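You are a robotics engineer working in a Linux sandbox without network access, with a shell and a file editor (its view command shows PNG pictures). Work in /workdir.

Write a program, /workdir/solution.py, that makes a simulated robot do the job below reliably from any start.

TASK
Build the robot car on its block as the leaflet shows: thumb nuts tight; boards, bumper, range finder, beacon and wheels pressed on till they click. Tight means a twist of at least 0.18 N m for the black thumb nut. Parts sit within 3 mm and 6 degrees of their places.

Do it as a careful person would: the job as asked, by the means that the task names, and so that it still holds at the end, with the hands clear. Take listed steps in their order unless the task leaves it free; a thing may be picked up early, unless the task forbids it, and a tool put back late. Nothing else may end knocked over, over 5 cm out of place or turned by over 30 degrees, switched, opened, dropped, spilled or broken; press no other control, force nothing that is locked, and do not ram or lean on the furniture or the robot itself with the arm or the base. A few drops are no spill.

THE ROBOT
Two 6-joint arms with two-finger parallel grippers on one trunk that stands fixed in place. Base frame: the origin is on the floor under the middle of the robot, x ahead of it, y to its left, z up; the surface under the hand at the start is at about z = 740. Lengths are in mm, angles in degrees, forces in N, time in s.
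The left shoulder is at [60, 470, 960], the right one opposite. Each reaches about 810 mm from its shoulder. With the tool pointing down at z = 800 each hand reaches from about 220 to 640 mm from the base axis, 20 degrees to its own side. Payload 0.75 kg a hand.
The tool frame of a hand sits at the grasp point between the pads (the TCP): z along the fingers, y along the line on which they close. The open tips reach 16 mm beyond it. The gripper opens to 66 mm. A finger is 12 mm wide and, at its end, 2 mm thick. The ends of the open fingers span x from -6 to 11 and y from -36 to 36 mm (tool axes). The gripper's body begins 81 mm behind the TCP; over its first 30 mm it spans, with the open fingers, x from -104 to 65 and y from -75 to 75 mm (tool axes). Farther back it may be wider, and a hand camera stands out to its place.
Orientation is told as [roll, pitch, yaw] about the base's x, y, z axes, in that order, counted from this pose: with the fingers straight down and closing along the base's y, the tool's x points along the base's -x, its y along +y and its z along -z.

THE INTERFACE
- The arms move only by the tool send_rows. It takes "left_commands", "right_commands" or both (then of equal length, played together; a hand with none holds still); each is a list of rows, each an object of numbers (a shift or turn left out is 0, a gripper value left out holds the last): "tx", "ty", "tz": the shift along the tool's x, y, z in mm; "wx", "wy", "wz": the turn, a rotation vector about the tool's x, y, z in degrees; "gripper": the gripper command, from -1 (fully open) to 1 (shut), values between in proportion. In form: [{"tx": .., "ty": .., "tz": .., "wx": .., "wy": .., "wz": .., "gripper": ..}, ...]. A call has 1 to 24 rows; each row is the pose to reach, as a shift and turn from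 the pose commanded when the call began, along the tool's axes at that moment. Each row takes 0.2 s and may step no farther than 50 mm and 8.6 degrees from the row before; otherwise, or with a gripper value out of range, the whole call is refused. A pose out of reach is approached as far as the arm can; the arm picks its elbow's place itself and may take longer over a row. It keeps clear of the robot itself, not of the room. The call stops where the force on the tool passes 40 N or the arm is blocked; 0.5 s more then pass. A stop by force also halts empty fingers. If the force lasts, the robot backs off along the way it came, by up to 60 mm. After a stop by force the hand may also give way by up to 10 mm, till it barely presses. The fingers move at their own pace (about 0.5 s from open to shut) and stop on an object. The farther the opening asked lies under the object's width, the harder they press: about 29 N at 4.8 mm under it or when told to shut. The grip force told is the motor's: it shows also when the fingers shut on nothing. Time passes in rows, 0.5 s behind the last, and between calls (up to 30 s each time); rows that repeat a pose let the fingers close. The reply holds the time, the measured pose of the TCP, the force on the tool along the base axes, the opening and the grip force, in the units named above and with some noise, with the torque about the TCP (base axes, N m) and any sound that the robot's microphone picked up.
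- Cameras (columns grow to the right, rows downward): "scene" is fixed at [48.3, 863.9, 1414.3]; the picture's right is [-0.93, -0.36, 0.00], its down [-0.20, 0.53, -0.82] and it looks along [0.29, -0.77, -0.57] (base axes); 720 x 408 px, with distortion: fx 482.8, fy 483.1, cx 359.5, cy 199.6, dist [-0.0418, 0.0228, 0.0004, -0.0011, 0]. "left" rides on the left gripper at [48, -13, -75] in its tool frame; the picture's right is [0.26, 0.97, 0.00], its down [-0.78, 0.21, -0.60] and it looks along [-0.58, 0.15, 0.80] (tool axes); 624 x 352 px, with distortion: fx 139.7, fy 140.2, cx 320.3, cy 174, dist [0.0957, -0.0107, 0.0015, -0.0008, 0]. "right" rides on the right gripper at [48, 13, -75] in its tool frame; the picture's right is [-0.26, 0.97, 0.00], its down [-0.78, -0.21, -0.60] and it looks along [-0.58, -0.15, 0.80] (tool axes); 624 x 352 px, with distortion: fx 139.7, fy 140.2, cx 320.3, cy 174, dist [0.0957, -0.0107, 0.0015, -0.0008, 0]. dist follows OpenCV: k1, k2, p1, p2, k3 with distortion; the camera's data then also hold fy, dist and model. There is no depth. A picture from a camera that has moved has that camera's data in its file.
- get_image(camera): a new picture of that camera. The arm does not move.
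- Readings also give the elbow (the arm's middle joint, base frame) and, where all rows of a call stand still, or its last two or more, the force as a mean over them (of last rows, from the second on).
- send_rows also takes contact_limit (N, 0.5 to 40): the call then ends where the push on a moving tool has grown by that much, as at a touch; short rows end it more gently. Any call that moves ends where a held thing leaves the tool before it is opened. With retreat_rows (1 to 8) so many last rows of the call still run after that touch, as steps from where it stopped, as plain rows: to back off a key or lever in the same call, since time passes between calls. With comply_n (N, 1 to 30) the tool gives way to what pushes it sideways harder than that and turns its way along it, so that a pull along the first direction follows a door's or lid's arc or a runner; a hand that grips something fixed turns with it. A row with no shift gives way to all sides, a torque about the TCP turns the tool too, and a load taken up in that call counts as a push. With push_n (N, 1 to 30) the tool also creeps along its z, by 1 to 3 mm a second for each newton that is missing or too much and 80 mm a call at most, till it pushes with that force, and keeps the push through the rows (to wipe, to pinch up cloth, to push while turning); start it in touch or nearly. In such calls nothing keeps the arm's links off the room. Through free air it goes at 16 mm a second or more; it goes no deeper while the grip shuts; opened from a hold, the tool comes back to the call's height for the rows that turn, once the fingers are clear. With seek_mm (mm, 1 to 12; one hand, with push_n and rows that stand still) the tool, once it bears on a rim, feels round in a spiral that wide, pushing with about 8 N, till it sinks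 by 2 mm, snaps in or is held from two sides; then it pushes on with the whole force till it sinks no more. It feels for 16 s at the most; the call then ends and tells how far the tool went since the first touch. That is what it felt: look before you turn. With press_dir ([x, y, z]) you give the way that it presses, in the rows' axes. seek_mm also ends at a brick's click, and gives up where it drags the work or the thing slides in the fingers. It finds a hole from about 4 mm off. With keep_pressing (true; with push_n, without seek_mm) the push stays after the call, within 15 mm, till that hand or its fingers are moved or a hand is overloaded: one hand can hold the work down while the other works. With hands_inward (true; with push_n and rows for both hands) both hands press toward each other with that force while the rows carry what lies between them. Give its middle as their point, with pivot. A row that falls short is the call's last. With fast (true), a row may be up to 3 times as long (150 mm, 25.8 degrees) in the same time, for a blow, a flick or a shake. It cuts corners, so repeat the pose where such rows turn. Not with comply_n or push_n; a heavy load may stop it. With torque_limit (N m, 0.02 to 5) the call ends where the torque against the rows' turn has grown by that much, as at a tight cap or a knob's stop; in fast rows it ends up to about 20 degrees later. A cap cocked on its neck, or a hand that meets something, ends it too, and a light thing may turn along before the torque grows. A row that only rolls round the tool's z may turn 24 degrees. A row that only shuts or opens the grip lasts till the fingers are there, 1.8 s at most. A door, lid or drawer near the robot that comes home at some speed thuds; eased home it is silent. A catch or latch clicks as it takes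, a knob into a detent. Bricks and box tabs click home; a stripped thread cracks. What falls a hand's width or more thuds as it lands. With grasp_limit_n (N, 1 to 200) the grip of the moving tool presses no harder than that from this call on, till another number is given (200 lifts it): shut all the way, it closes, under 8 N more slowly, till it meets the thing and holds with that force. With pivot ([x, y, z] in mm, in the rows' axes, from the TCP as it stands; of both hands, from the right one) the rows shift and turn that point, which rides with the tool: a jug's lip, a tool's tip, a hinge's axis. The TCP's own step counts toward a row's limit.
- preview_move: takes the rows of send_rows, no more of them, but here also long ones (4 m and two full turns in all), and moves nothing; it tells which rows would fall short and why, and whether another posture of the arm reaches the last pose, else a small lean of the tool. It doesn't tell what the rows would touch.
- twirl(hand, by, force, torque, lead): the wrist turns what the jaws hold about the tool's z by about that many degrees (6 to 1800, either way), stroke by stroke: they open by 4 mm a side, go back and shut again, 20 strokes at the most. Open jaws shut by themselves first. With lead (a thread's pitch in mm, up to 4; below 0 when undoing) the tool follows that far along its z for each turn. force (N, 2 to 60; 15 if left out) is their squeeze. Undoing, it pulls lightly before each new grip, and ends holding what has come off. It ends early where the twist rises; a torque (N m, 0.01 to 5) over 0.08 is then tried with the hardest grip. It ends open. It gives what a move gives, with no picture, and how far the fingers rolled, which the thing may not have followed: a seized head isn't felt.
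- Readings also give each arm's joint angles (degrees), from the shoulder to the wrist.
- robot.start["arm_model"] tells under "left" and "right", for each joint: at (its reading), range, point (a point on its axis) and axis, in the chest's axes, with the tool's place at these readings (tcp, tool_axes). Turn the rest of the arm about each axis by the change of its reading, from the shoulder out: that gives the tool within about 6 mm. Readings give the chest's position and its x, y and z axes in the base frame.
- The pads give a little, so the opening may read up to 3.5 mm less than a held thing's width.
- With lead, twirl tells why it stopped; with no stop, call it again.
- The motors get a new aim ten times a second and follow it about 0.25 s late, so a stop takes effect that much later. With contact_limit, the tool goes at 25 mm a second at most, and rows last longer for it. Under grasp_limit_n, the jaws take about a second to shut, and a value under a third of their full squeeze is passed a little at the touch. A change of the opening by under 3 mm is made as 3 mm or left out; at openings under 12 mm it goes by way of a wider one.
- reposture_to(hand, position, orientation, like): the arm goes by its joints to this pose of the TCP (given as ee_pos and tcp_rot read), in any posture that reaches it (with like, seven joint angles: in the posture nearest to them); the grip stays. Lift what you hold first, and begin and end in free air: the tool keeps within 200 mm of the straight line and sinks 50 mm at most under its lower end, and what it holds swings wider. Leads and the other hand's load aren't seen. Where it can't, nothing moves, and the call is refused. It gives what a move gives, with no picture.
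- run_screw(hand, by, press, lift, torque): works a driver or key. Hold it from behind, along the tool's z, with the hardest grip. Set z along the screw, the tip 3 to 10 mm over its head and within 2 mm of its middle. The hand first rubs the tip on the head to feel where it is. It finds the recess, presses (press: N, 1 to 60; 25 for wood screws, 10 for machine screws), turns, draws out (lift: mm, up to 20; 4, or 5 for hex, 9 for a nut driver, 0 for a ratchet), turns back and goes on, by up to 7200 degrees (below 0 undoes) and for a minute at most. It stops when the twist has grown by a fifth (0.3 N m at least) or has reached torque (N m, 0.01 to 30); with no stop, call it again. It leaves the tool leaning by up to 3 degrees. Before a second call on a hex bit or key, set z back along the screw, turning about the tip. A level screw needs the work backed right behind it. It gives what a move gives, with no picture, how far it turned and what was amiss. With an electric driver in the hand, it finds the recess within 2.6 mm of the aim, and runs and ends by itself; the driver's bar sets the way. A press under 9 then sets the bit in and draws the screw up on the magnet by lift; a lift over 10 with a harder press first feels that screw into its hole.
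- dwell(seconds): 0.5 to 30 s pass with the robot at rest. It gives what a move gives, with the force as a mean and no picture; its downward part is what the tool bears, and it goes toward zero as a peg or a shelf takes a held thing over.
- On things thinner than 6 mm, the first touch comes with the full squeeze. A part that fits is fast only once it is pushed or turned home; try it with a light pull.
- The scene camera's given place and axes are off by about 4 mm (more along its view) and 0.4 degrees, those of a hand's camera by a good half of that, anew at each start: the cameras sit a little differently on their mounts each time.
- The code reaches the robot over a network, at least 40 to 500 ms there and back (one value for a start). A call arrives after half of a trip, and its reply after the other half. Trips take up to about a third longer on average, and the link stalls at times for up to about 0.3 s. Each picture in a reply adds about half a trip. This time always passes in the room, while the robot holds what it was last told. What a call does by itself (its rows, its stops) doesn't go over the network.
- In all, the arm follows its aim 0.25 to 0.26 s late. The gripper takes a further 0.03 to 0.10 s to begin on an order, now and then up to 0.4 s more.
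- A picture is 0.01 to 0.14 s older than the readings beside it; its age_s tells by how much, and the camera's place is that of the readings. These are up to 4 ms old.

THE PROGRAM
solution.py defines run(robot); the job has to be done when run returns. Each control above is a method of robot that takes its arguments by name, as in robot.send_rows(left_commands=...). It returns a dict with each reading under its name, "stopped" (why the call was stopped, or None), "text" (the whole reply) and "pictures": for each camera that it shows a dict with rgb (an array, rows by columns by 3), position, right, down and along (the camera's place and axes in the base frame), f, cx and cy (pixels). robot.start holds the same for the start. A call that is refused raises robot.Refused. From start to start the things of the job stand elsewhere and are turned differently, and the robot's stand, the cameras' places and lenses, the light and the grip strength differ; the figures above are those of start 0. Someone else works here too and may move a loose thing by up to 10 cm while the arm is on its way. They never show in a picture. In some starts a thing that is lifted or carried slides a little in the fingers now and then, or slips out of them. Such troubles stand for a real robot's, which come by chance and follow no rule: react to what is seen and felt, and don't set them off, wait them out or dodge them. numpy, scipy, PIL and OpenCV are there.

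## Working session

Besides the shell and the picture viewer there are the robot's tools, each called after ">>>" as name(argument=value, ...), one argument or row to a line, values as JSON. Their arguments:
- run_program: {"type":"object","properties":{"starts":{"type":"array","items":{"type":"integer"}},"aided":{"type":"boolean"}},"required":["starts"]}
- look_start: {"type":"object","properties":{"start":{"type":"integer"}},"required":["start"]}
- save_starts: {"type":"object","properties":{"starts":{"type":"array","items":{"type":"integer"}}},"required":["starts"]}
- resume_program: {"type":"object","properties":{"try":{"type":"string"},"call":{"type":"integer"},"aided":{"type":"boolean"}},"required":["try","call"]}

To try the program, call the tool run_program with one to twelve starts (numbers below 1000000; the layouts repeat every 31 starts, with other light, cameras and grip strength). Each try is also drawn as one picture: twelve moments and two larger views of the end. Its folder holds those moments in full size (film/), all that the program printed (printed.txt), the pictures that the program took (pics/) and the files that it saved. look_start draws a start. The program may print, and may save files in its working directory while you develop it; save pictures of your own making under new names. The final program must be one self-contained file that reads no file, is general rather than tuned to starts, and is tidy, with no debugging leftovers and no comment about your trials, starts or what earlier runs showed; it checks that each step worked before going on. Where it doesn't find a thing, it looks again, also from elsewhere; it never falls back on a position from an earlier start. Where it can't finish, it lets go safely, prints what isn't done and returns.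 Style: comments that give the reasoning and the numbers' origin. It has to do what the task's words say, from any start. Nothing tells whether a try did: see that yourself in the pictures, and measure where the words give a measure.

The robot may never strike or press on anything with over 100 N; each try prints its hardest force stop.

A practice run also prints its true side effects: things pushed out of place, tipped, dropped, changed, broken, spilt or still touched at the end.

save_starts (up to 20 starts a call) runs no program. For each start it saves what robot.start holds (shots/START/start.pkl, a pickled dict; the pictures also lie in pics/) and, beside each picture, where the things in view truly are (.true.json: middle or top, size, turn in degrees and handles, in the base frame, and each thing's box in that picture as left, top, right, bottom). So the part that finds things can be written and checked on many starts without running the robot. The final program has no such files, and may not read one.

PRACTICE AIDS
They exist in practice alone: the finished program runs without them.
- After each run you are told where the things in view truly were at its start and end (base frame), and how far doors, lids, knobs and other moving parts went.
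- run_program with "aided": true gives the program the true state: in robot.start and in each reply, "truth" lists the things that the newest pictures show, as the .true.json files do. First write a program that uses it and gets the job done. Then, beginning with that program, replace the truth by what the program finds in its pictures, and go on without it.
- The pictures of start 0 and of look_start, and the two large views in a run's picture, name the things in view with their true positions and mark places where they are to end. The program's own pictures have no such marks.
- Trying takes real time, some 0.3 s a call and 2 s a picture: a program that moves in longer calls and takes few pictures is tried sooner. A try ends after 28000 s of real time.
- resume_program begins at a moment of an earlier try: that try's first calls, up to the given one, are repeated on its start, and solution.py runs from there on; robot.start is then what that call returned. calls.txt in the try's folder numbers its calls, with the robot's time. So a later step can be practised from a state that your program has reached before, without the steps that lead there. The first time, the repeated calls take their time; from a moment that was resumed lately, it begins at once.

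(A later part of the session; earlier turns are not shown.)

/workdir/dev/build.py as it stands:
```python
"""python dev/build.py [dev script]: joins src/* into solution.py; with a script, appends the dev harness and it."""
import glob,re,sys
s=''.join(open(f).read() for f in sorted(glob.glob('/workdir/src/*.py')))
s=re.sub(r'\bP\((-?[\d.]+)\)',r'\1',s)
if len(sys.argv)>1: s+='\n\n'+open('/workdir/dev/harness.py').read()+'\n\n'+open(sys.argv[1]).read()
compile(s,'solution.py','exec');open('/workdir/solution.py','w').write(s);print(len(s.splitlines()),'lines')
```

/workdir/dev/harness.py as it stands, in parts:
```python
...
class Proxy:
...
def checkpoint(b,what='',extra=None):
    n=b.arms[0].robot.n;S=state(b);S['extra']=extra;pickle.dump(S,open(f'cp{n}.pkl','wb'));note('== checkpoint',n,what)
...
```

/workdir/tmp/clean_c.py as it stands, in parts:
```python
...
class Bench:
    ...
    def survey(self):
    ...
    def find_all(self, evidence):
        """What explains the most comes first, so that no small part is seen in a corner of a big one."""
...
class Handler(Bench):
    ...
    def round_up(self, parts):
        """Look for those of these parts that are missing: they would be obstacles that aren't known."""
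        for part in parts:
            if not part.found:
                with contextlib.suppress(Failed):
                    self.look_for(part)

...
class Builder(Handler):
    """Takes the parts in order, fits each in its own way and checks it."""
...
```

>>> run_program(
  starts=[23,24,25,26,27,28,29,30],
)

```text
start 23: the program ran to its end; ended at 2260 s after 1000 calls; force stops 0; side effects: none; picture: runs/077_start23/film.png
truly, at the start (base frame, mm): drive motor middle [552.0, 126.0, 751.0], turned 174.0 degrees; drive motor middle [607.0, -196.0, 751.0], turned 0.0 degrees; motor clamp middle [337.0, -56.0, 749.0], turned 108.0 degrees; cell pack middle [333.0, 100.0, 755.0], turned -168.0 degrees; short spacer middle [443.0, 49.0, 746.0], turned -153.0 degrees; long spacer middle [481.0, 93.0, 760.0], turned 3.0 degrees; car deck middle [546.0, -455.0, 771.0], turned -87.0 degrees; purple battery middle [466.0, 221.0, 763.0], turned 145.0 degrees; kit wheel middle [599.0, 191.0, 773.0], turned 79.0 degrees; kit wheel middle [638.0, -275.0, 773.0], turned 72.0 degrees; driver board middle [438.0, 148.0, 755.0], turned 56.0 degrees; bumper middle [474.0, 313.0, 750.0], turned -13.0 degrees; black thumb nut middle [426.0, -183.0, 747.0], turned 151.0 degrees; black thumb nut middle [379.0, -284.0, 747.0], turned -7.0 degrees; kit breadboard middle [517.0, -175.0, 745.0], turned -80.0 degrees; controller board middle [483.0, -288.0, 750.0], turned -68.0 degrees
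truly, at the end (base frame, mm): drive motor middle [569.0, -5.0, 795.0], turned 21.0 degrees; drive motor middle [569.0, -95.0, 795.0], turned 170.0 degrees; motor clamp middle [586.0, -49.0, 809.0], turned 92.0 degrees; cell pack middle [516.0, -50.0, 799.0], turned -90.0 degrees; car deck middle [512.0, -49.0, 834.0], turned -90.0 degrees; purple battery middle [613.0, -49.0, 850.0], turned 90.0 degrees; kit wheel middle [590.0, 20.0, 795.0], turned 180.0 degrees; kit wheel middle [591.0, -119.0, 795.0], turned 180.0 degrees; bumper middle [408.0, -50.0, 794.0], turned -90.0 degrees; black thumb nut middle [437.0, -50.0, 835.0], turned 49.0 degrees; black thumb nut middle [587.0, -50.0, 834.0], turned -67.0 degrees; kit breadboard middle [476.0, -49.0, 832.0], turned -90.0 degrees; controller board middle [539.0, -50.0, 837.0], turned -90.0 degrees; range finder middle [408.0, -50.0, 842.0], turned -90.0 degrees; beacon middle [437.0, -79.0, 844.0], turned 166.0 degrees; car chassis middle [512.0, -50.0, 802.0], turned -90.0 degrees
The front nut took a twist of 0.40 N m.
The rear nut took a twist of 0.35 N m.
Trouble: the right wheel fell out of the jaws.
Trouble: the right wheel fell out of the jaws.
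The car is built.

start 24: the program ran to its end; ended at 534 s after 214 calls; force stops 0; side effects: none; picture: runs/077_start24/film.png
truly, at the start (base frame, mm): drive motor middle [626.0, 95.0, 751.0], turned -171.0 degrees; drive motor middle [619.0, -99.0, 751.0], turned 13.0 degrees; motor clamp middle [387.0, 177.0, 749.0], turned 114.0 degrees; cell pack middle [270.0, 67.0, 755.0], turned -73.0 degrees; short spacer middle [544.0, 272.0, 746.0], turned -90.0 degrees; long spacer middle [554.0, -88.0, 760.0], turned -109.0 degrees; car deck middle [564.0, -387.0, 771.0], turned -78.0 degrees; purple battery middle [258.0, 276.0, 763.0], turned 75.0 degrees; kit wheel middle [641.0, 214.0, 773.0], turned 90.0 degrees; kit wheel middle [635.0, -192.0, 773.0], turned 73.0 degrees; driver board middle [596.0, 303.0, 755.0], turned -107.0 degrees; bumper middle [540.0, 175.0, 750.0], turned -43.0 degrees; black thumb nut middle [543.0, -143.0, 747.0], turned 44.0 degrees; black thumb nut middle [331.0, -157.0, 747.0], turned 76.0 degrees; kit breadboard middle [363.0, 63.0, 745.0], turned -112.0 degrees; controller board middle [507.0, -249.0, 750.0], turned 136.0 degrees
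truly, at the end (base frame, mm): drive motor middle [620.0, 45.0, 795.0], turned 158.0 degrees; drive motor middle [620.0, -45.0, 795.0], turned 27.0 degrees; motor clamp middle [374.0, 233.0, 749.0], turned 114.0 degrees; cell pack middle [567.0, 0.0, 799.0], turned -91.0 degrees; short spacer middle [544.0, 272.0, 746.0], turned -90.0 degrees; long spacer middle [554.0, -88.0, 760.0], turned -109.0 degrees; car deck middle [564.0, -387.0, 771.0], turned -78.0 degrees; purple battery middle [258.0, 276.0, 763.0], turned 75.0 degrees; kit wheel middle [641.0, 214.0, 773.0], turned 90.0 degrees; kit wheel middle [635.0, -192.0, 773.0], turned 73.0 degrees; driver board middle [596.0, 303.0, 755.0], turned -107.0 degrees; bumper middle [540.0, 175.0, 750.0], turned -43.0 degrees; black thumb nut middle [543.0, -143.0, 747.0], turned 44.0 degrees; black thumb nut middle [331.0, -157.0, 747.0], turned 76.0 degrees; kit breadboard middle [363.0, 63.0, 745.0], turned -112.0 degrees; controller board middle [507.0, -249.0, 750.0], turned 136.0 degrees
Trouble: no hand has the reach and the room for the motor clamp.
Trouble: no hand has the reach and the room for the motor clamp.
Trouble: no hand has the reach and the room for the motor clamp.
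Stopped: the motor clamp couldn't be fitted.
Not done: motor clamp, bumper, driver board, long spacer, short spacer, deck, front nut, rear nut, controller board, breadboard, battery, beacon, range finder, left wheel, right wheel.

start 25: the program ran to its end; ended at 2267 s after 1015 calls; force stops 0; side effects: none; picture: runs/077_start25/film.png
truly, at the start (base frame, mm): drive motor middle [602.0, 86.0, 751.0], turned 164.0 degrees; drive motor middle [562.0, -181.0, 751.0], turned -11.0 degrees; motor clamp middle [279.0, 226.0, 749.0], turned -45.0 degrees; cell pack middle [452.0, 79.0, 755.0], turned -154.0 degrees; short spacer middle [485.0, 355.0, 746.0], turned -177.0 degrees; long spacer middle [454.0, 312.0, 760.0], turned -103.0 degrees; car deck middle [400.0, -426.0, 771.0], turned -88.0 degrees; purple battery middle [271.0, 147.0, 763.0], turned -113.0 degrees; kit wheel middle [558.0, 155.0, 773.0], turned 65.0 degrees; kit wheel middle [585.0, -247.0, 773.0], turned 115.0 degrees; driver board middle [543.0, 259.0, 755.0], turned -124.0 degrees; bumper middle [385.0, 205.0, 750.0], turned -70.0 degrees; black thumb nut middle [476.0, -138.0, 747.0], turned 121.0 degrees; black thumb nut middle [393.0, -249.0, 747.0], turned 11.0 degrees; kit breadboard middle [373.0, -182.0, 745.0], turned -173.0 degrees; controller board middle [481.0, -296.0, 750.0], turned -68.0 degrees
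truly, at the end (base frame, mm): drive motor middle [570.0, -5.0, 795.0], turned 22.0 degrees; drive motor middle [570.0, -94.0, 795.0], turned 166.0 degrees; motor clamp middle [587.0, -49.0, 809.0], turned -92.0 degrees; cell pack middle [517.0, -50.0, 799.0], turned -90.0 degrees; car deck middle [511.0, -49.0, 834.0], turned -90.0 degrees; purple battery middle [614.0, -49.0, 850.0], turned 90.0 degrees; kit wheel middle [591.0, 20.0, 795.0], turned -180.0 degrees; kit wheel middle [591.0, -119.0, 795.0], turned 0.0 degrees; driver board middle [471.0, -49.0, 799.0], turned -90.0 degrees; bumper middle [408.0, -49.0, 794.0], turned -91.0 degrees; black thumb nut middle [437.0, -49.0, 835.0], turned 79.0 degrees; black thumb nut middle [587.0, -50.0, 834.0], turned -26.0 degrees; kit breadboard middle [476.0, -50.0, 832.0], turned -90.0 degrees; controller board middle [539.0, -50.0, 837.0], turned -90.0 degrees; range finder middle [408.0, -50.0, 842.0], turned -90.0 degrees; beacon middle [437.0, -80.0, 844.0], turned 179.0 degrees
Trouble: the motor clamp isn't where it was.
The front nut took a twist of 0.34 N m.
The rear nut took a twist of 0.28 N m.
The car is built.

start 26: the program ran to its end; ended at 2888 s after 1282 calls; force stops 2, the hardest at 40 N; side effects: none; picture: runs/077_start26/film.png
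truly, at the start (base frame, mm): drive motor middle [651.0, 211.0, 751.0], turned 161.0 degrees; drive motor middle [569.0, -98.0, 751.0], turned 15.0 degrees; motor clamp middle [727.0, 283.0, 749.0], turned 175.0 degrees; cell pack middle [311.0, 187.0, 755.0], turned 30.0 degrees; short spacer middle [566.0, 302.0, 746.0], turned 172.0 degrees; long spacer middle [370.0, 7.0, 760.0], turned -63.0 degrees; car deck middle [580.0, -299.0, 771.0], turned -85.0 degrees; purple battery middle [612.0, 411.0, 763.0], turned -44.0 degrees; kit wheel middle [548.0, 144.0, 773.0], turned 103.0 degrees; kit wheel middle [567.0, -181.0, 773.0], turned 74.0 degrees; driver board middle [443.0, 364.0, 755.0], turned 60.0 degrees; bumper middle [546.0, 254.0, 750.0], turned 165.0 degrees; black thumb nut middle [384.0, -295.0, 747.0], turned 169.0 degrees; black thumb nut middle [663.0, -142.0, 747.0], turned -118.0 degrees; kit breadboard middle [416.0, 211.0, 745.0], turned 12.0 degrees; controller board middle [296.0, -117.0, 750.0], turned 9.0 degrees
truly, at the end (base frame, mm): drive motor middle [620.0, 95.0, 795.0], turned 15.0 degrees; drive motor middle [620.0, 5.0, 795.0], turned 163.0 degrees; motor clamp middle [637.0, 51.0, 809.0], turned 89.0 degrees; cell pack middle [568.0, 50.0, 799.0], turned 90.0 degrees; car deck middle [562.0, 51.0, 834.0], turned -90.0 degrees; purple battery middle [664.0, 51.0, 850.0], turned -90.0 degrees; kit wheel middle [642.0, 120.0, 795.0], turned -180.0 degrees; kit wheel middle [642.0, -19.0, 795.0], turned 2.0 degrees; driver board middle [522.0, 50.0, 799.0], turned -89.0 degrees; bumper middle [459.0, 51.0, 794.0], turned -90.0 degrees; black thumb nut middle [488.0, 50.0, 835.0], turned 78.0 degrees; black thumb nut middle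 [638.0, 50.0, 834.0], turned -80.0 degrees; kit breadboard middle [527.0, 51.0, 832.0], turned -90.0 degrees; controller board middle [590.0, 50.0, 837.0], turned -91.0 degrees; range finder middle [459.0, 51.0, 842.0], turned -90.0 degrees; beacon middle [488.0, 21.0, 844.0], turned -167.0 degrees
Trouble: the motor clamp sits 4 mm high or askew.
Trouble: the driver board isn't where it was.
The front nut took a twist of 0.30 N m.
The rear nut took a twist of 0.28 N m.
Trouble: the left arm was stopped (stopped in row 5 (left hand): the force on the tool passed its limit at 40 N (the readings are from after the stop); the commanded pose is now the measured one).
Trouble: the left arm was stopped (stopped in row 4 (left hand): the force on the tool passed its limit at 40 N (the readings are from after the stop); the commanded pose is now the measured one).
Trouble: the left wheel doesn't click.
Trouble: the right wheel fell out of the jaws.
The car is built.

start 27: the program ran to its end; ended at 1903 s after 848 calls; force stops 0; side effects: none; picture: runs/077_start27/film.png
truly, at the start (base frame, mm): drive motor middle [591.0, 149.0, 751.0], turned -169.0 degrees; drive motor middle [607.0, -76.0, 751.0], turned -4.0 degrees; motor clamp middle [659.0, 331.0, 749.0], turned -165.0 degrees; cell pack middle [443.0, 195.0, 755.0], turned -178.0 degrees; short spacer middle [518.0, -85.0, 746.0], turned 176.0 degrees; long spacer middle [581.0, 392.0, 760.0], turned -53.0 degrees; car deck middle [443.0, -355.0, 771.0], turned -100.0 degrees; purple battery middle [328.0, 476.0, 763.0], turned -96.0 degrees; kit wheel middle [594.0, 265.0, 773.0], turned 102.0 degrees; kit wheel middle [598.0, -161.0, 773.0], turned 95.0 degrees; driver board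 middle [482.0, 458.0, 755.0], turned 48.0 degrees; bumper middle [413.0, 294.0, 750.0], turned 178.0 degrees; black thumb nut middle [460.0, -63.0, 747.0], turned 141.0 degrees; black thumb nut middle [314.0, -46.0, 747.0], turned -34.0 degrees; kit breadboard middle [292.0, 187.0, 745.0], turned -114.0 degrees; controller board middle [442.0, -213.0, 750.0], turned -86.0 degrees
truly, at the end (base frame, mm): drive motor middle [569.0, 95.0, 795.0], turned 12.0 degrees; drive motor middle [570.0, 5.0, 795.0], turned 168.0 degrees; motor clamp middle [587.0, 50.0, 809.0], turned -90.0 degrees; cell pack middle [518.0, 50.0, 799.0], turned -90.0 degrees; car deck middle [512.0, 50.0, 834.0], turned -90.0 degrees; purple battery middle [614.0, 51.0, 850.0], turned 90.0 degrees; kit wheel middle [591.0, 120.0, 795.0], turned -179.0 degrees; kit wheel middle [592.0, -19.0, 795.0], turned 1.0 degrees; driver board middle [471.0, 50.0, 799.0], turned -90.0 degrees; bumper middle [408.0, 49.0, 794.0], turned -90.0 degrees; black thumb nut middle [587.0, 50.0, 834.0], turned 21.0 degrees; black thumb nut middle [437.0, 49.0, 835.0], turned -71.0 degrees; kit breadboard middle [477.0, 50.0, 832.0], turned -90.0 degrees; controller board middle [540.0, 50.0, 837.0], turned -90.0 degrees; range finder middle [408.0, 50.0, 842.0], turned -90.0 degrees; beacon middle [438.0, 20.0, 844.0], turned -86.0 degrees
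Trouble: the short spacer isn't where it was.
The front nut took a twist of 0.30 N m.
The rear nut took a twist of 0.29 N m.
The car is built.

start 28: the program ran to its end; ended at 2045 s after 872 calls; force stops 0; side effects: none; picture: runs/077_start28/film.png
truly, at the start (base frame, mm): drive motor middle [541.0, 48.0, 751.0], turned -168.0 degrees; drive motor middle [602.0, -204.0, 751.0], turned -7.0 degrees; motor clamp middle [374.0, 216.0, 749.0], turned 71.0 degrees; cell pack middle [604.0, 247.0, 755.0], turned 98.0 degrees; short spacer middle [519.0, 331.0, 746.0], turned -81.0 degrees; long spacer middle [481.0, 274.0, 760.0], turned -163.0 degrees; car deck middle [447.0, -444.0, 771.0], turned -96.0 degrees; purple battery middle [310.0, 119.0, 763.0], turned 3.0 degrees; kit wheel middle [540.0, 156.0, 773.0], turned 59.0 degrees; kit wheel middle [487.0, -147.0, 773.0], turned 107.0 degrees; driver board middle [455.0, 70.0, 755.0], turned -27.0 degrees; bumper middle [293.0, 234.0, 750.0], turned 70.0 degrees; black thumb nut middle [355.0, 48.0, 747.0], turned -77.0 degrees; black thumb nut middle [379.0, -246.0, 747.0], turned -17.0 degrees; kit breadboard middle [317.0, -159.0, 745.0], turned 89.0 degrees; controller board middle [454.0, -295.0, 750.0], turned -174.0 degrees
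truly, at the end (base frame, mm): drive motor middle [570.0, -5.0, 795.0], turned 20.0 degrees; drive motor middle [570.0, -95.0, 795.0], turned 167.0 degrees; motor clamp middle [587.0, -49.0, 809.0], turned 90.0 degrees; cell pack middle [517.0, -50.0, 799.0], turned 90.0 degrees; car deck middle [512.0, -49.0, 834.0], turned -90.0 degrees; purple battery middle [613.0, -49.0, 850.0], turned -90.0 degrees; kit wheel middle [591.0, 20.0, 795.0], turned -180.0 degrees; kit wheel middle [592.0, -119.0, 795.0], turned 1.0 degrees; driver board middle [471.0, -50.0, 799.0], turned -90.0 degrees; bumper middle [408.0, -50.0, 794.0], turned -90.0 degrees; black thumb nut middle [587.0, -49.0, 834.0], turned 167.0 degrees; black thumb nut middle [437.0, -50.0, 835.0], turned 49.0 degrees; kit breadboard middle [477.0, -49.0, 832.0], turned -90.0 degrees; controller board middle [540.0, -50.0, 837.0], turned -90.0 degrees; range finder middle [409.0, -50.0, 842.0], turned -90.0 degrees; beacon middle [438.0, -80.0, 844.0], turned -84.0 degrees
Trouble: the motor clamp isn't where it was.
The front nut took a twist of 0.32 N m.
The rear nut took a twist of 0.42 N m.
The car is built.

start 29: the program ran to its end; ended at 517 s after 172 calls; force stops 0; side effects: none; picture: runs/077_start29/film.png
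truly, at the start (base frame, mm): drive motor middle [664.0, 162.0, 751.0], turned 179.0 degrees; drive motor middle [624.0, -121.0, 751.0], turned -15.0 degrees; motor clamp middle [402.0, 122.0, 749.0], turned 97.0 degrees; cell pack middle [540.0, 308.0, 755.0], turned 2.0 degrees; short spacer middle [352.0, -85.0, 746.0], turned 74.0 degrees; long spacer middle [460.0, -115.0, 760.0], turned -143.0 degrees; car deck middle [587.0, -411.0, 771.0], turned -96.0 degrees; purple battery middle [679.0, 380.0, 763.0], turned -25.0 degrees; kit wheel middle [659.0, 226.0, 773.0], turned 76.0 degrees; kit wheel middle [530.0, -108.0, 773.0], turned 121.0 degrees; driver board middle [749.0, 283.0, 755.0], turned 153.0 degrees; bumper middle [461.0, 417.0, 750.0], turned 18.0 degrees; black thumb nut middle [455.0, 175.0, 747.0], turned 162.0 degrees; black thumb nut middle [391.0, -324.0, 747.0], turned -105.0 degrees; kit breadboard middle [394.0, -170.0, 745.0], turned -51.0 degrees; controller board middle [517.0, -226.0, 750.0], turned -89.0 degrees
truly, at the end (base frame, mm): drive motor middle [619.0, 45.0, 795.0], turned 156.0 degrees; drive motor middle [619.0, -45.0, 795.0], turned 25.0 degrees; motor clamp middle [402.0, 122.0, 749.0], turned 97.0 degrees; cell pack middle [567.0, 0.0, 799.0], turned -90.0 degrees; short spacer middle [352.0, -85.0, 746.0], turned 74.0 degrees; long spacer middle [460.0, -115.0, 760.0], turned -143.0 degrees; car deck middle [587.0, -411.0, 771.0], turned -96.0 degrees; purple battery middle [679.0, 380.0, 763.0], turned -25.0 degrees; kit wheel middle [659.0, 226.0, 773.0], turned 76.0 degrees; kit wheel middle [530.0, -108.0, 773.0], turned 121.0 degrees; driver board middle [749.0, 283.0, 755.0], turned 153.0 degrees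; bumper middle [461.0, 417.0, 750.0], turned 18.0 degrees; black thumb nut middle [455.0, 175.0, 747.0], turned 162.0 degrees; black thumb nut middle [391.0, -324.0, 747.0], turned -105.0 degrees; kit breadboard middle [394.0, -170.0, 745.0], turned -51.0 degrees; controller board middle [517.0, -226.0, 750.0], turned -89.0 degrees
Trouble: no hand has the reach and the room for the motor clamp.
Trouble: no hand has the reach and the room for the motor clamp.
Trouble: no hand has the reach and the room for the motor clamp.
Stopped: the motor clamp couldn't be fitted.
Not done: motor clamp, bumper, driver board, long spacer, short spacer, deck, front nut, rear nut, controller board, breadboard, battery, beacon, range finder, left wheel, right wheel.

start 30: the program ran to its end; ended at 493 s after 192 calls; force stops 0; side effects: none; picture: runs/077_start30/film.png
truly, at the start (base frame, mm): drive motor middle [620.0, 71.0, 751.0], turned 164.0 degrees; drive motor middle [646.0, -158.0, 751.0], turned 27.0 degrees; motor clamp middle [464.0, 80.0, 749.0], turned -2.0 degrees; cell pack middle [279.0, 199.0, 755.0], turned 42.0 degrees; short spacer middle [439.0, 287.0, 746.0], turned -21.0 degrees; long spacer middle [360.0, 165.0, 760.0], turned -26.0 degrees; car deck middle [433.0, -454.0, 771.0], turned -72.0 degrees; purple battery middle [525.0, 411.0, 763.0], turned 88.0 degrees; kit wheel middle [616.0, 147.0, 773.0], turned 76.0 degrees; kit wheel middle [505.0, -273.0, 773.0], turned 107.0 degrees; driver board middle [555.0, 220.0, 755.0], turned -41.0 degrees; bumper middle [586.0, 17.0, 750.0], turned -4.0 degrees; black thumb nut middle [363.0, 68.0, 747.0], turned 56.0 degrees; black thumb nut middle [335.0, 8.0, 747.0],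 turned -97.0 degrees; kit breadboard middle [265.0, -185.0, 745.0], turned 14.0 degrees; controller board middle [455.0, -178.0, 750.0], turned -68.0 degrees
truly, at the end (base frame, mm): drive motor middle [569.0, -5.0, 795.0], turned 154.0 degrees; drive motor middle [569.0, -95.0, 795.0], turned 26.0 degrees; motor clamp middle [586.0, -51.0, 810.0], turned -90.0 degrees; cell pack middle [517.0, -51.0, 799.0], turned 90.0 degrees; short spacer middle [439.0, 287.0, 746.0], turned -21.0 degrees; long spacer middle [360.0, 165.0, 760.0], turned -26.0 degrees; car deck middle [433.0, -454.0, 771.0], turned -72.0 degrees; purple battery middle [525.0, 411.0, 763.0], turned 88.0 degrees; kit wheel middle [616.0, 147.0, 773.0], turned 76.0 degrees; kit wheel middle [505.0, -273.0, 773.0], turned 107.0 degrees; driver board middle [555.0, 220.0, 755.0], turned -41.0 degrees; bumper middle [586.0, 17.0, 750.0], turned -4.0 degrees; black thumb nut middle [363.0, 68.0, 747.0], turned 56.0 degrees; black thumb nut middle [335.0, 8.0, 747.0], turned -97.0 degrees; kit breadboard middle [265.0, -185.0, 745.0], turned 14.0 degrees; controller board middle [455.0, -178.0, 750.0], turned -68.0 degrees
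Trouble: no hand has the reach and the room for the bumper.
Trouble: no hand has the reach and the room for the bumper.
Trouble: no hand has the reach and the room for the bumper.
Stopped: the bumper couldn't be fitted.
Not done: bumper, driver board, long spacer, short spacer, deck, front nut, rear nut, controller board, breadboard, battery, beacon, range finder, left wheel, right wheel.
```

```bash
cd /workdir && sed -n 1,208p src/h_plan.py
```

```text
# ----------------------------------------------------------------------------------------------
# Planning: which hand takes a part how, and where it is set down if one grip can't do it all.
# ----------------------------------------------------------------------------------------------

def finger_points(s):
    """Points on a finger: rings round the wedge, close together at its tip, and some on the rest."""
    wedge, *rest = finger_model(s)
    tip, waist = wedge.corners[[0, 1, 3, 2]], wedge.corners[[4, 5, 7, 6]]
    rings = [tip + (waist - tip) * share for share in (0, 0.05, 0.1, 0.17, 0.25, 0.35, 0.47, 0.6, 0.8, 1)]
    return np.vstack([ring + (np.roll(ring, 1, 0) - ring) * share for ring in rings for share in (0, 1 / 3, 2 / 3)]
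                     + [surface(rest, 60)[0]] + [solid.corners for solid in rest])


# The rail, the hand camera, the housing opposite it and the wrist, within the span that the task tells.
BODY = [box((-25, 25), (-75, 75), (-111, -81), DARK), box((25, 66), (-30, 30), (-111, -70), DARK),
        box((-104, -25), (-35, 35), (-135, -90), DARK), box((-35, 35), (-35, 35), (-240, -111), DARK)]
FINGER_POINTS = [finger_points(s) for s in SIDES]
BODY_POINTS = np.vstack([surface(BODY, 200)[0]] + [solid.corners for solid in BODY])
STEEPEST = 62.0         # degrees from upright; beyond it the rail meets the table
RELEASE = 5.0           # mm that the jaws open to let go
LIFT, HOVER = 22.0, 14.0    # mm that a part is lifted off the table, and held over its entry
NUT_PLAY = 6.0          # mm that the jaws open to go back round a nut
LEG_RISK = 3.0          # each grip and set-down is a risk of its own, as much as a very awkward posture
STANDOFF = 45.0         # mm from which the hand looks at a thing and comes in


def hand_points(opening):
    """The hand's outside, and the room each point needs: more, the farther it is from the tips."""
    points = np.vstack([p + Y * s * opening / 2 for s, p in zip(SIDES, FINGER_POINTS)] + [BODY_POINTS])
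    return points, np.minimum(0.06 * (16 - points[:, 2]), 7)


OUTLINE, OUTLINE_MARGINS = (points[ConvexHull(hand_points(30)[0]).vertices] for points in hand_points(30))


def clearance(obstacles, points, margins=0.0, enough=15.0):
    """The least room between these points and the obstacles, beyond the margins."""
    margins, least = np.broadcast_to(margins, len(points)), enough
    for node in obstacles:
        p = apply(inverse(node.world()), points)
        near = np.maximum(node.low - p, p - node.high).max(1) - margins < least
        if near.any():
            least = min(least, (distance(node.solids, p[near]) - margins[near]).min())
    return least


def backed(T, by):
    return T @ flat(0, 0, -by)


def strain(arm, tools, rise, at_limit=np.inf):
    """How awkward it is for an arm to take these poses and to rise from them; inf if it can't. Near the
    stretched arm a millimetre takes degrees of the shoulder, which has the most friction. at_limit is the
    price of using up the room that is left for corrections, which adds a centimetre to the reach."""
    raised = tools.copy()
    raised[..., 2, 3] += rise
    q = arm.joints(np.array([tools, raised]))
    lean = np.degrees(np.arccos(np.clip(-tools[..., 2, 2], -1, 1)))
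    room, slack = (np.minimum(q - low, high - q).min((0, -1)) for low, high in ((LOWEST, HIGHEST), LIMITS))
    cost = ((lean / 45) ** 2 + (q[0, ..., 5] / 250) ** 2 + 5 / (np.abs(room) + 1)
            + 4 * np.exp((LOWEST[2] - q[..., 2].min(0)) / 12))
    return np.where((lean < STEEPEST) & (slack > 0.3), cost + np.where(room > 1.2, 0, at_limit - 5 * slack), np.inf)


class Leg:
    """One hand carries a part, held by a grip, from one pose to another; the last leg ends in its seat."""

    def __init__(self, part, arm, grip, start, end, last, cost):
        self.part, self.arm, self.grip = part, arm, grip
        self.start, self.end, self.last, self.cost = start, end, last, cost


def efforts(arms, tools, rise, at_limit=np.inf):
    """The strain of these poses for one arm, then for the other; inf where the hand meets the table."""
    cost = np.full((len(arms), len(tools)), np.inf)
    possible = np.nonzero(tools[:, 2, 2] < 0)[0]
    lowest = (tools[possible, 2, :3] @ OUTLINE.T - OUTLINE_MARGINS).min(1) + tools[possible, 2, 3]
    possible = possible[lowest > TABLE_TOP]
    cost[:, possible] = [strain(arm, tools[possible], rise, at_limit) for arm in arms]
    return cost.ravel()


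def sweep(grip, seated):
    """The points that the hand passes on its way in or out, in the part's frame, and the room they need."""
    points, margins = hand_points(min(grip.opening, grip.width + RELEASE) if seated else grip.opening)
    tools = [backed(grip.shut if seated else grip.T, by) for by in (0, 20, STANDOFF)]
    return np.vstack([apply(tool, points) for tool in tools]), np.tile(margins, len(tools))


def grazing(part, grip, seated):
    """The cost of the hand's lack of room at the part itself."""
    room = clearance([part], apply(part.world(), sweep(grip, seated)[0]), 0.0, 4.0)
    return max(1.5 - room, 0) if room > 0.3 else np.inf


def crowding(part, T, grip, seated, obstacles):
    """The cost of the hand's lack of room among other things, at a pose of the part."""
    swept, margins = sweep(grip, seated)
    aside = part.out * (1, 1, 0) * RELEASE * seated              # a wheel clicks before it is quite home
    room = clearance(obstacles, apply(T, swept) + aside, margins, 4.0)
    return 0.25 * (4 - room) if room > 0.3 else np.inf


def cheapest(arms, part, grips, stops, goals, obstacles):
    """The first leg of the cheapest chain of up to four from where the part is, by way of stops, to
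    one of the goals; with no goals, to any stop.

    cost holds a row for each pose of the part and a column for each hand and grip. Room for the
    hand is dear to work out, so it is only added where the cheapest chain passes.
    """
    starts = part.twins(part.world())
    poses = np.array(starts + stops + goals)
    kind = np.repeat([0, 1, 2], [len(starts), len(stops), len(goals)])
    meets, holds = np.array([grip.T for grip in grips]), np.array([grip.shut for grip in grips])
    cost = np.array([efforts(arms, T @ meets, LIFT, at_limit=40) for T in starts]
                    + [efforts(arms, T @ meets, LIFT) for T in stops]
                    + [efforts(arms, T @ holds, part.entry + HOVER) for T in goals])
    cost += np.tile([grip.cost for grip in grips], len(arms))
    turned_over = poses[:, 2, :3] @ poses[0, 2, :3] < 0.99
    cost[np.ix_(turned_over, np.tile([grip.rough for grip in grips], len(arms)))] = np.inf
    cost[np.ix_(kind == 2, np.tile([grip.fetch for grip in grips], len(arms)))] = np.inf
    columns = np.nonzero(np.isfinite(cost).sum(0) > 1)[0]
    cost, checked = cost[:, columns], set()
    while len(columns):
        total, trail, best = np.where(kind == 0, 0.0, np.inf), [], (np.inf, 0, 0)
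        for depth in range(4 if stops and goals else 1):
            rows = np.nonzero(total + LEG_RISK < best[0])[0]
            if not len(rows):
                break
            taken = total[rows, None] + cost[rows]
            left = taken.min(0) + cost + LEG_RISK
            trail.append((rows[taken.argmin(0)], left.argmin(1)))
            total = left.min(1)
            finished = np.where(kind == kind[-1], total, np.inf)
            best = min(best, (finished.min(), depth, finished.argmin()))
            total[kind != 1] = np.inf
        if not np.isfinite(best[0]) or kind[-1] == 0:
            break
        chain, end = [], best[2]
        for came_from, held_by in trail[best[1]::-1]:
            chain.append((came_from[held_by[end]], held_by[end], end))
            end = chain[-1][0]
        fresh = {(row, column) for a, column, b in chain for row in (a, b)} - checked
        for row, column in fresh or [chain[-1][:2]]:
            arm, grip = arms[columns[column] // len(grips)], grips[columns[column] % len(grips)]
            if not fresh:
                return Leg(part, arm, grip, poses[row], poses[chain[-1][2]], kind[chain[-1][2]] == 2, best[0])
            seated = kind[row] == 2
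            if (grip, seated) not in checked:
                cost[np.ix_((kind == 2) == seated, columns % len(grips) == columns[column] % len(grips))] += (
                    grazing(part, grip, seated))
            cost[row, column] += crowding(part, poses[row], grip, seated, obstacles)
            checked.add((grip, seated))
            if arm.over_platform(arm.joints(poses[row] @ grip.T), np.vstack([OUTLINE, OUTLINE - Z * STANDOFF])) < 3:
                cost[row, column] = np.inf
        checked |= fresh
    return None


def askew(part):
    """The level grips, turned about the vertical: with them the tool can lean toward a far part that
    lies across its way."""
    up, grips = part.world()[2, :3], []
    for grip, yaw in itertools.product(part.grips, (15, -15, 30, -30, 45, -45)):
        width = (grip.width + 10 * np.sin(np.radians(abs(yaw)))) / np.cos(np.radians(yaw))      # a tip is 10 wide
        if abs(grip.T[:3, 1] @ up) < 0.05 and grip.T[:3, 2] @ up < -0.4 and width < FULLY_OPEN - 3:
            pinch = pose(apply(grip.T, PINCH))
            grips.append(Grip(pinch @ pose(R=turn(up * yaw)) @ inverse(pinch) @ grip.T, width, 12,
                              grip.cost + 3 + abs(yaw) / 10, rough=True))
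    return grips


def free_poses(part, rests, obstacles):
    """Poses on the table with room round the part and its grip near both arms: for each of these
    rests and each yaw the best three."""
    free = np.uint8(relief(obstacles) == 0)
    free[:TABLE_AREA[0][0] - MAP_CORNER[0]] = 0
    room = cv2.distanceTransform(free, cv2.DIST_L2, 3)
    places, poses = lattice((230, 470), (-210, 210), 10), []
    for R in rests:
        for yaw in range(0, 360, 15):
            T = part.resting(turn(Z * yaw) @ R)
            T = shifted(T, -apply(T @ part.grips[0].T, PINCH) * (1, 1, 0))
            least = room[on_map(places[:, None] + apply(T, np.vstack([part.skin[0], part.corners[::3]])))].min(1)
            far = np.linalg.norm(places - (310, 0, 0), axis=1)      # there both hands can stand upright
            worth = np.where(least > 8, np.minimum(least, 40) - 0.15 * far, -np.inf)
            for _ in range(3):
                if np.isfinite(worth.max()):
                    poses.append(shifted(T, places[worth.argmax()]))
                    worth[np.linalg.norm(places - places[worth.argmax()], axis=1) < 50] = -np.inf
    return poses


def plan(arms, part, goals, obstacles):
    """The next leg of a part's way to one of the goals, or None."""
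    leg = cheapest(arms, part, part.grips, [], goals, obstacles) if goals else None
    if leg is not None and leg.cost < 3 * LEG_RISK + 0.5:        # two legs cost that much at best
        return leg
    # It is set down as it lies now, or upright; only if that doesn't do, on any face.
    now = part.nearest_rest()[0]
    for choice in ([now] + [np.eye(3)] * int(now[2, 2] < 0.7 and part.axis[2]), [now] + part.rests):
        if leg := cheapest(arms, part, part.grips + askew(part), free_poses(part, choice, obstacles), goals, obstacles):
            break
    return leg
```

```bash
cd /workdir && cat src/f_kit.py
```

```text
# ----------------------------------------------------------------------------------------------
# The parts: their places in the car and where they can be gripped.
# ----------------------------------------------------------------------------------------------

CHASSIS_TOP = 783.8     # the table's top and the block's height
DECK_TOP = 44.5         # over the chassis: the long spacer and the deck's thickness
ON_BACK = turn(Y * -90)
PINCH = np.array([2.6, 0.0, 14.0])      # the middle of the fingertips' faces, in the tool's axes
# Points of a fingertip's face that are 2.5 mm or more from its end.
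PAD = grid((-1.5, 2.6, 6.8), [0], (13.5, 11, 8))
# The jaws needn't meet a part square to its faces: 12 degrees of slant along the closing line bring the
# wrist 45 mm nearer to the shoulder, or out of a neighbour's way. A hard part turns half way back.
SLANTS = (0, 6, -6, 12, -12)


class Grip:
    """A pose of the tool in a part's frame as it comes and once the jaws are shut, the width held there
    and the opening to come with. Some grips only serve to fetch a part: held far from its middle, it
    would turn in the jaws when it meets a rim. In a rough one it may turn even as they shut."""

    def __init__(self, T, width, spare, cost, slant=0, kept=1.0, fetch=False, rough=False):
        self.T, self.shut = T, T @ pose(PINCH, turn(X * slant * (kept - 1))) @ pose(-PINCH)
        self.width, self.opening = width, min(width + spare, FULLY_OPEN)
        self.cost, self.slant, self.fetch, self.rough = cost, abs(slant), fetch or rough, rough


def pinches(axis, width, places, spare=14.0, cost=0.0, slants=SLANTS, kept=0.5, fetch=False):
    """All grips that close along an axis on one of these places; the first place is the best."""
    grips = []
    for y, angle, slant in itertools.product((axis, -axis), range(0, 360, 6), slants):
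        z = turn(axis * angle) @ (Y if axis[2] else Z)
        R = np.c_[np.cross(y, z), y, z] @ turn(X * slant)
        grips += [Grip(pose(place - R @ PINCH, R), width / np.cos(np.radians(slant)), spare,
                       cost + 0.04 * norm(np.subtract(place, places[0])) + abs(slant) / 4, slant, kept, fetch)
                  for place in places]
    return grips


def fetches(axis, width, *places):
    return pinches(axis, width, places, cost=1.3, slants=SLANTS[:3], fetch=True)


def overturn(height):
    return pose(Z * height, turn(X * 180))


class Part(Node):
    """seat is its place on the chassis, and entry how far out of that it meets its guides or stud.
    It looks the same every period degrees about its axis (0: it is round). push is the most that it
    gets to make it click, and thread how far it is screwed down, at 1 mm a turn. lying is how it is
    turned when it lies on the table as it came. After the half turn alike, only details tell it from
    itself; a reversible part is the same either way up."""

    def __init__(self, name, solids, seat, entry, grips, period=360, axis=Z, push=0, thread=0, lying=np.eye(3),
                 alike=None, reversible=False):
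        super().__init__(name, np.eye(4), solids)
        self.seat, self.entry, self.period, self.axis = flat(*seat), entry, period, axis
        self.grips = [copy.copy(grip) for grip in grips if self.pinched(grip.T, grip.width)]
        self.push, self.thread, self.lying, self.alike, self.reversible = push, thread, lying, alike, reversible
        self.out = axis if axis[2] else axis * np.sign(seat[1])      # the way in which it would come off
        self.skin, self.weight = surface(solids, 90), surface(solids, 1500)[0].mean(0)
        self.size, self.reach = np.sqrt(self.skin[3] * len(self.skin[0])), np.abs(self.corners[:, :2]).max()
        self.found = self.fitted = self.clicked = False
        self.grip = None
        # How sure it is that it doesn't lie turned by alike. The kit isn't laid out upside down.
        self.votes = np.inf if alike is not None and alike[2, 2] < 0 else 0.0

    def pinched(self, tool, width):
        """Whether both fingertips bear on it, with the tool at this pose in its frame."""
        pads = apply(tool, np.vstack([PAD + Y * s * (width / 2 - 1) for s in SIDES]))
        return distance(self.solids, pads).reshape(2, -1).min(1).max() < 0.5

    def distrust(self, grip):
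        """Make the grips like this one dearer, and by half as much their mirror images, which only see it otherwise."""
        for other, alike in itertools.product(self.grips, (np.positive, np.abs)):
            other.cost += 1.5 * (np.abs(alike(other.T[:3, 1:3]) - alike(grip.T[:3, 1:3])).max() < 0.2)

    def resting(self, R):
        """Its pose when it lies on the table, turned by R, with its middle over the origin."""
        return pose((*-(R @ self.middle)[:2], TABLE_TOP - (self.corners @ R[2]).min()), R)

    def raised(self):
        """How high it is over the table."""
        return apply(self.world(), self.corners)[:, 2].min() - TABLE_TOP

    def twins(self, T):
        return [T @ pose(R=turn(self.axis * angle)) for angle in range(0, 360, self.period or 12)]

    def twin(self, T, like):
        return min(self.twins(T), key=lambda twin: norm(turn_of(inverse(twin) @ like)))

    def levelled(self, T):
        """The same pose, told so that the grips suit it: they close along the y of a round part."""
        if self.reversible and T[2, 2] < -0.5:
            T = T @ overturn(self.low[2] + self.high[2])
        return T @ flat(0, 0, 0, heading(T[2, :3])) if self.axis[2] and not self.period else T

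    def off(self, T):
        """By how many mm and degrees it is off a pose."""
        here = self.world()
        if not self.period:
            angle = np.degrees(np.arccos(min((here[:3, :3] @ self.axis) @ (T[:3, :3] @ self.axis), 1)))
        else:
            angle = norm(turn_of(inverse(self.twin(T, here)) @ here))
        return norm(self.centre() - apply(T, self.middle)), angle

    def unlike_turns(self, turns, known, differ):
        """Add to the known turns those that differ from all their twins."""
        for R in turns:
            if all(differ(R, twin[:3, :3]) for other in known for twin in self.twins(pose(R=other))):
                known.append(R)
        return known

    def overturns(self):
        """The quarter and half turns about its weight after which it isn't the same."""
        turns = self.unlike_turns(Rotation.create_group("O").as_matrix(), [], lambda a, b: np.abs(a - b).max() > 0.3)
        return [pose(self.weight, R) @ pose(-self.weight) for R in turns]

    def rests(self):
        """The turns in which it can lie: as it came, and on the faces of its hull from which it takes
        a tilt of 4 degrees to topple it, the steadiest first."""
        faces = []
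        for *down, _ in np.unique(ConvexHull(self.corners).equations.round(2), axis=0):
            R = Rotation.align_vectors(-Z, down)[0].as_matrix()
            points = (self.corners - self.weight) @ R.T
            sole = ConvexHull(points[points[:, 2] < points[:, 2].min() + 0.6, :2], qhull_options="QJ")
            faces.append((np.degrees(np.arctan(sole.equations[:, 2].max() / points[:, 2].min())), R))
        steady = [self.levelled(pose(R=R))[:3, :3] for tilt, R in sorted(faces, key=lambda face: -face[0]) if tilt > 4]
        return self.unlike_turns(steady, [self.lying], lambda a, b: a[2] @ b[2] < 0.97)

    def nearest_rest(self):
        """Its turn if it lay on the nearest of these faces, and how many degrees that is off."""
        R = self.world()[:3, :3]
        up = max((T[2, :3] for rest in self.rests for T in self.twins(pose(R=rest))), key=lambda up: up @ R[2])
        tilt = Rotation.align_vectors(Z, R @ up)[0]
        return tilt.as_matrix() @ R, np.degrees(tilt.magnitude())


def kit():
    """In the leaflet's order. Seats, entries and grips follow from the models' sizes."""
    motor = (pinches(Y, 18.2, [(4, 0, 14), (9, 0, 16), (-9, 0, 14), (-20, 0, 13.5), (-27, 0, 14.5), (28, 0, 17)])
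             + pinches(Z, 21.6, [(6, 0, 11)], cost=1, slants=[0]) + fetches(Y, 18.2, (28, 0, 4.6), (-27, 0, 7.5)))
    clamp = (pinches(X, 22.4, grid([0], (0, 12, -12, 24, -24), (5.5, 7)))
             + fetches(X, 22.4, *grid([0], (42, -42), [7.5]))
             + [grip for s in SIDES for grip in pinches(Y, 23.8, grid([0], [s * 28], (14.5, 16.5)), cost=2)])
    bumper = (pinches(X, 17.5, grid([-2], (0, 12, -12), [13])) + fetches(X, 17.5, *grid([-2], (28, -28, 42, -42), [13]))
              + fetches(Z, 19.8, *grid([0], (0, 14, -14), [10])) + fetches(Z, 13.2, *grid([0], (32, -32), [13.2])))
    nut = pinches(Y, 25.4, [(0, 0, 10)], slants=[0]) + pinches(Y, 25.4, [(0, 0, 7.5)], cost=1, slants=[0], fetch=True)
    # A wheel that lies flat is as wide as the jaws. They take a chord that leaves 2 mm a side; from a
    # shorter one it would be squeezed out.
    wheel = pinches(Y, 25.4, [(0, 0, 27), (0, 0, 29.5)], kept=0.9) + fetches(X, 61.5, *grid([0], (0, 4, -4), [15]))
    # The deck is wider than the jaws. They take the range finder's guides, which lie nearly in line
    # with its weight, and as low down as the lean allows: the guides are only 5 mm high.
    # The camera has to be on the outer side, or the deck would hide the car from it.
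    deck = [grip for grip in pinches(X, 22.1, grid([-102.55], (13.2, -13.2), (7.1, 7.7, 8.3, 8.9)), spare=8,
                                     slants=[0])
            if grip.T[1, 0] * apply(grip.T, PINCH)[1] > 0]
    for grip in deck:
        grip.cost = apply(grip.T, PINCH)[2] - 7.1 + 20 * abs(grip.T[1, 2])      # leaning, it holds badly
    return [
        Part("left motor", motor_model(1), (57.65, 42, 0), 8, motor, alike=overturn(21.6)),
        Part("right motor", motor_model(-1), (57.65, -42, 0), 8, motor, alike=overturn(21.6)),
        Part("cell pack", cells_model(), (5, 0, 0), 9, pinches(X, 29.6, grid([0], (0, 10, -10, 20, -20), [17]))
             + pinches(Y, 57.8, [(0, 0, 17)], cost=1) + pinches(Z, 29.6, [(0, 0, 15)], cost=1), 180),
        Part("motor clamp", clamp_model(), (75, 0, 17), 40, clamp, 180),
        Part("bumper", bumper_model(), (-102, 0, 0), 5, bumper, push=33),
        Part("driver board", driver_model(), (-41, 0, 0), 6, pinches(X, 43, grid([0], [0], (4, 5.5)))
             + pinches(Y, 43, grid([0], [0], (4, 5.5))), push=25),
        Part("long spacer", spacer_model(40), (-75, 0, 0), 57, pinches(Y, 15.6, [(0, 0, 28), (0, 0, 20)], slants=[0])
             + fetches(Z, 40, (0, 0, 20), (3.5, 0, 20)), 0, reversible=True),
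        Part("short spacer", spacer_model(13), (75, 0, 27), 30, pinches(Y, 15.6, [(0, 0, 7.5)], slants=[0])
             + fetches(Z, 13, (0, 0, 6.5), (3.5, 0, 6.5)), 0, reversible=True),
        Part("deck", deck_model(), (0, 0, 40), 17, deck),
        Part("front nut", nut_model(), (-75, 0, DECK_TOP), 12.5, nut, 0, thread=6),
        Part("rear nut", nut_model(), (75, 0, DECK_TOP), 12.5, nut, 0, thread=6),
        Part("controller board", controller_model(), (27.2, 0, DECK_TOP), 5,
             pinches(X, 60.6, grid([0], (0, 10, -10, 20, -20), (4.5, 6))) + fetches(X, 60.6, (0, 32, 5), (0, -32, 5)),
             push=21),
        Part("breadboard", breadboard_model(), (-35.85, 0, DECK_TOP), 5,
             pinches(X, 44, grid([0], (0, 6, -6, 12, -12), (5.5, 7))) + fetches(X, 44, *grid([0], (30, -30), (6, 4))),
             push=25, alike=flat(0, 0, 0, 180)),
        Part("battery", battery_model(), (101.15, 0, DECK_TOP), 18, pinches(Y, 26, [(0, 0, 32), (0, 0, 25), (0, 0, 39)])
             + pinches(X, 17, [(0, 0, 32), (0, 0, 25)]), 180, alike=overturn(46.1)),
        Part("beacon", beacon_model(), (-74.8, -30, DECK_TOP), 5, pinches(Y, 16.2, [(0, 0, 20)]), 0,
             push=21, lying=ON_BACK),
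        Part("range finder", finder_model(), (-104.05, 0, DECK_TOP), 5, pinches(Y, 44.8, [(2, 0, 18.2)]),
             push=29, lying=ON_BACK),
        Part("left wheel", wheel_model(), (78.7, 70, 11), 7, wheel, 0, Y, push=21),
        Part("right wheel", wheel_model(), (78.7, -70, 11), 7, wheel, 0, Y, push=21)]
```

```bash
cd /workdir && cat > tmp/found.py <<'E'
def run(robot):
    b=Builder(Proxy(robot));b.find_all(b.survey());b.round_up(b.parts);checkpoint(b,'found')
E
python dev/build.py tmp/found.py
```

```text
2848 lines
```

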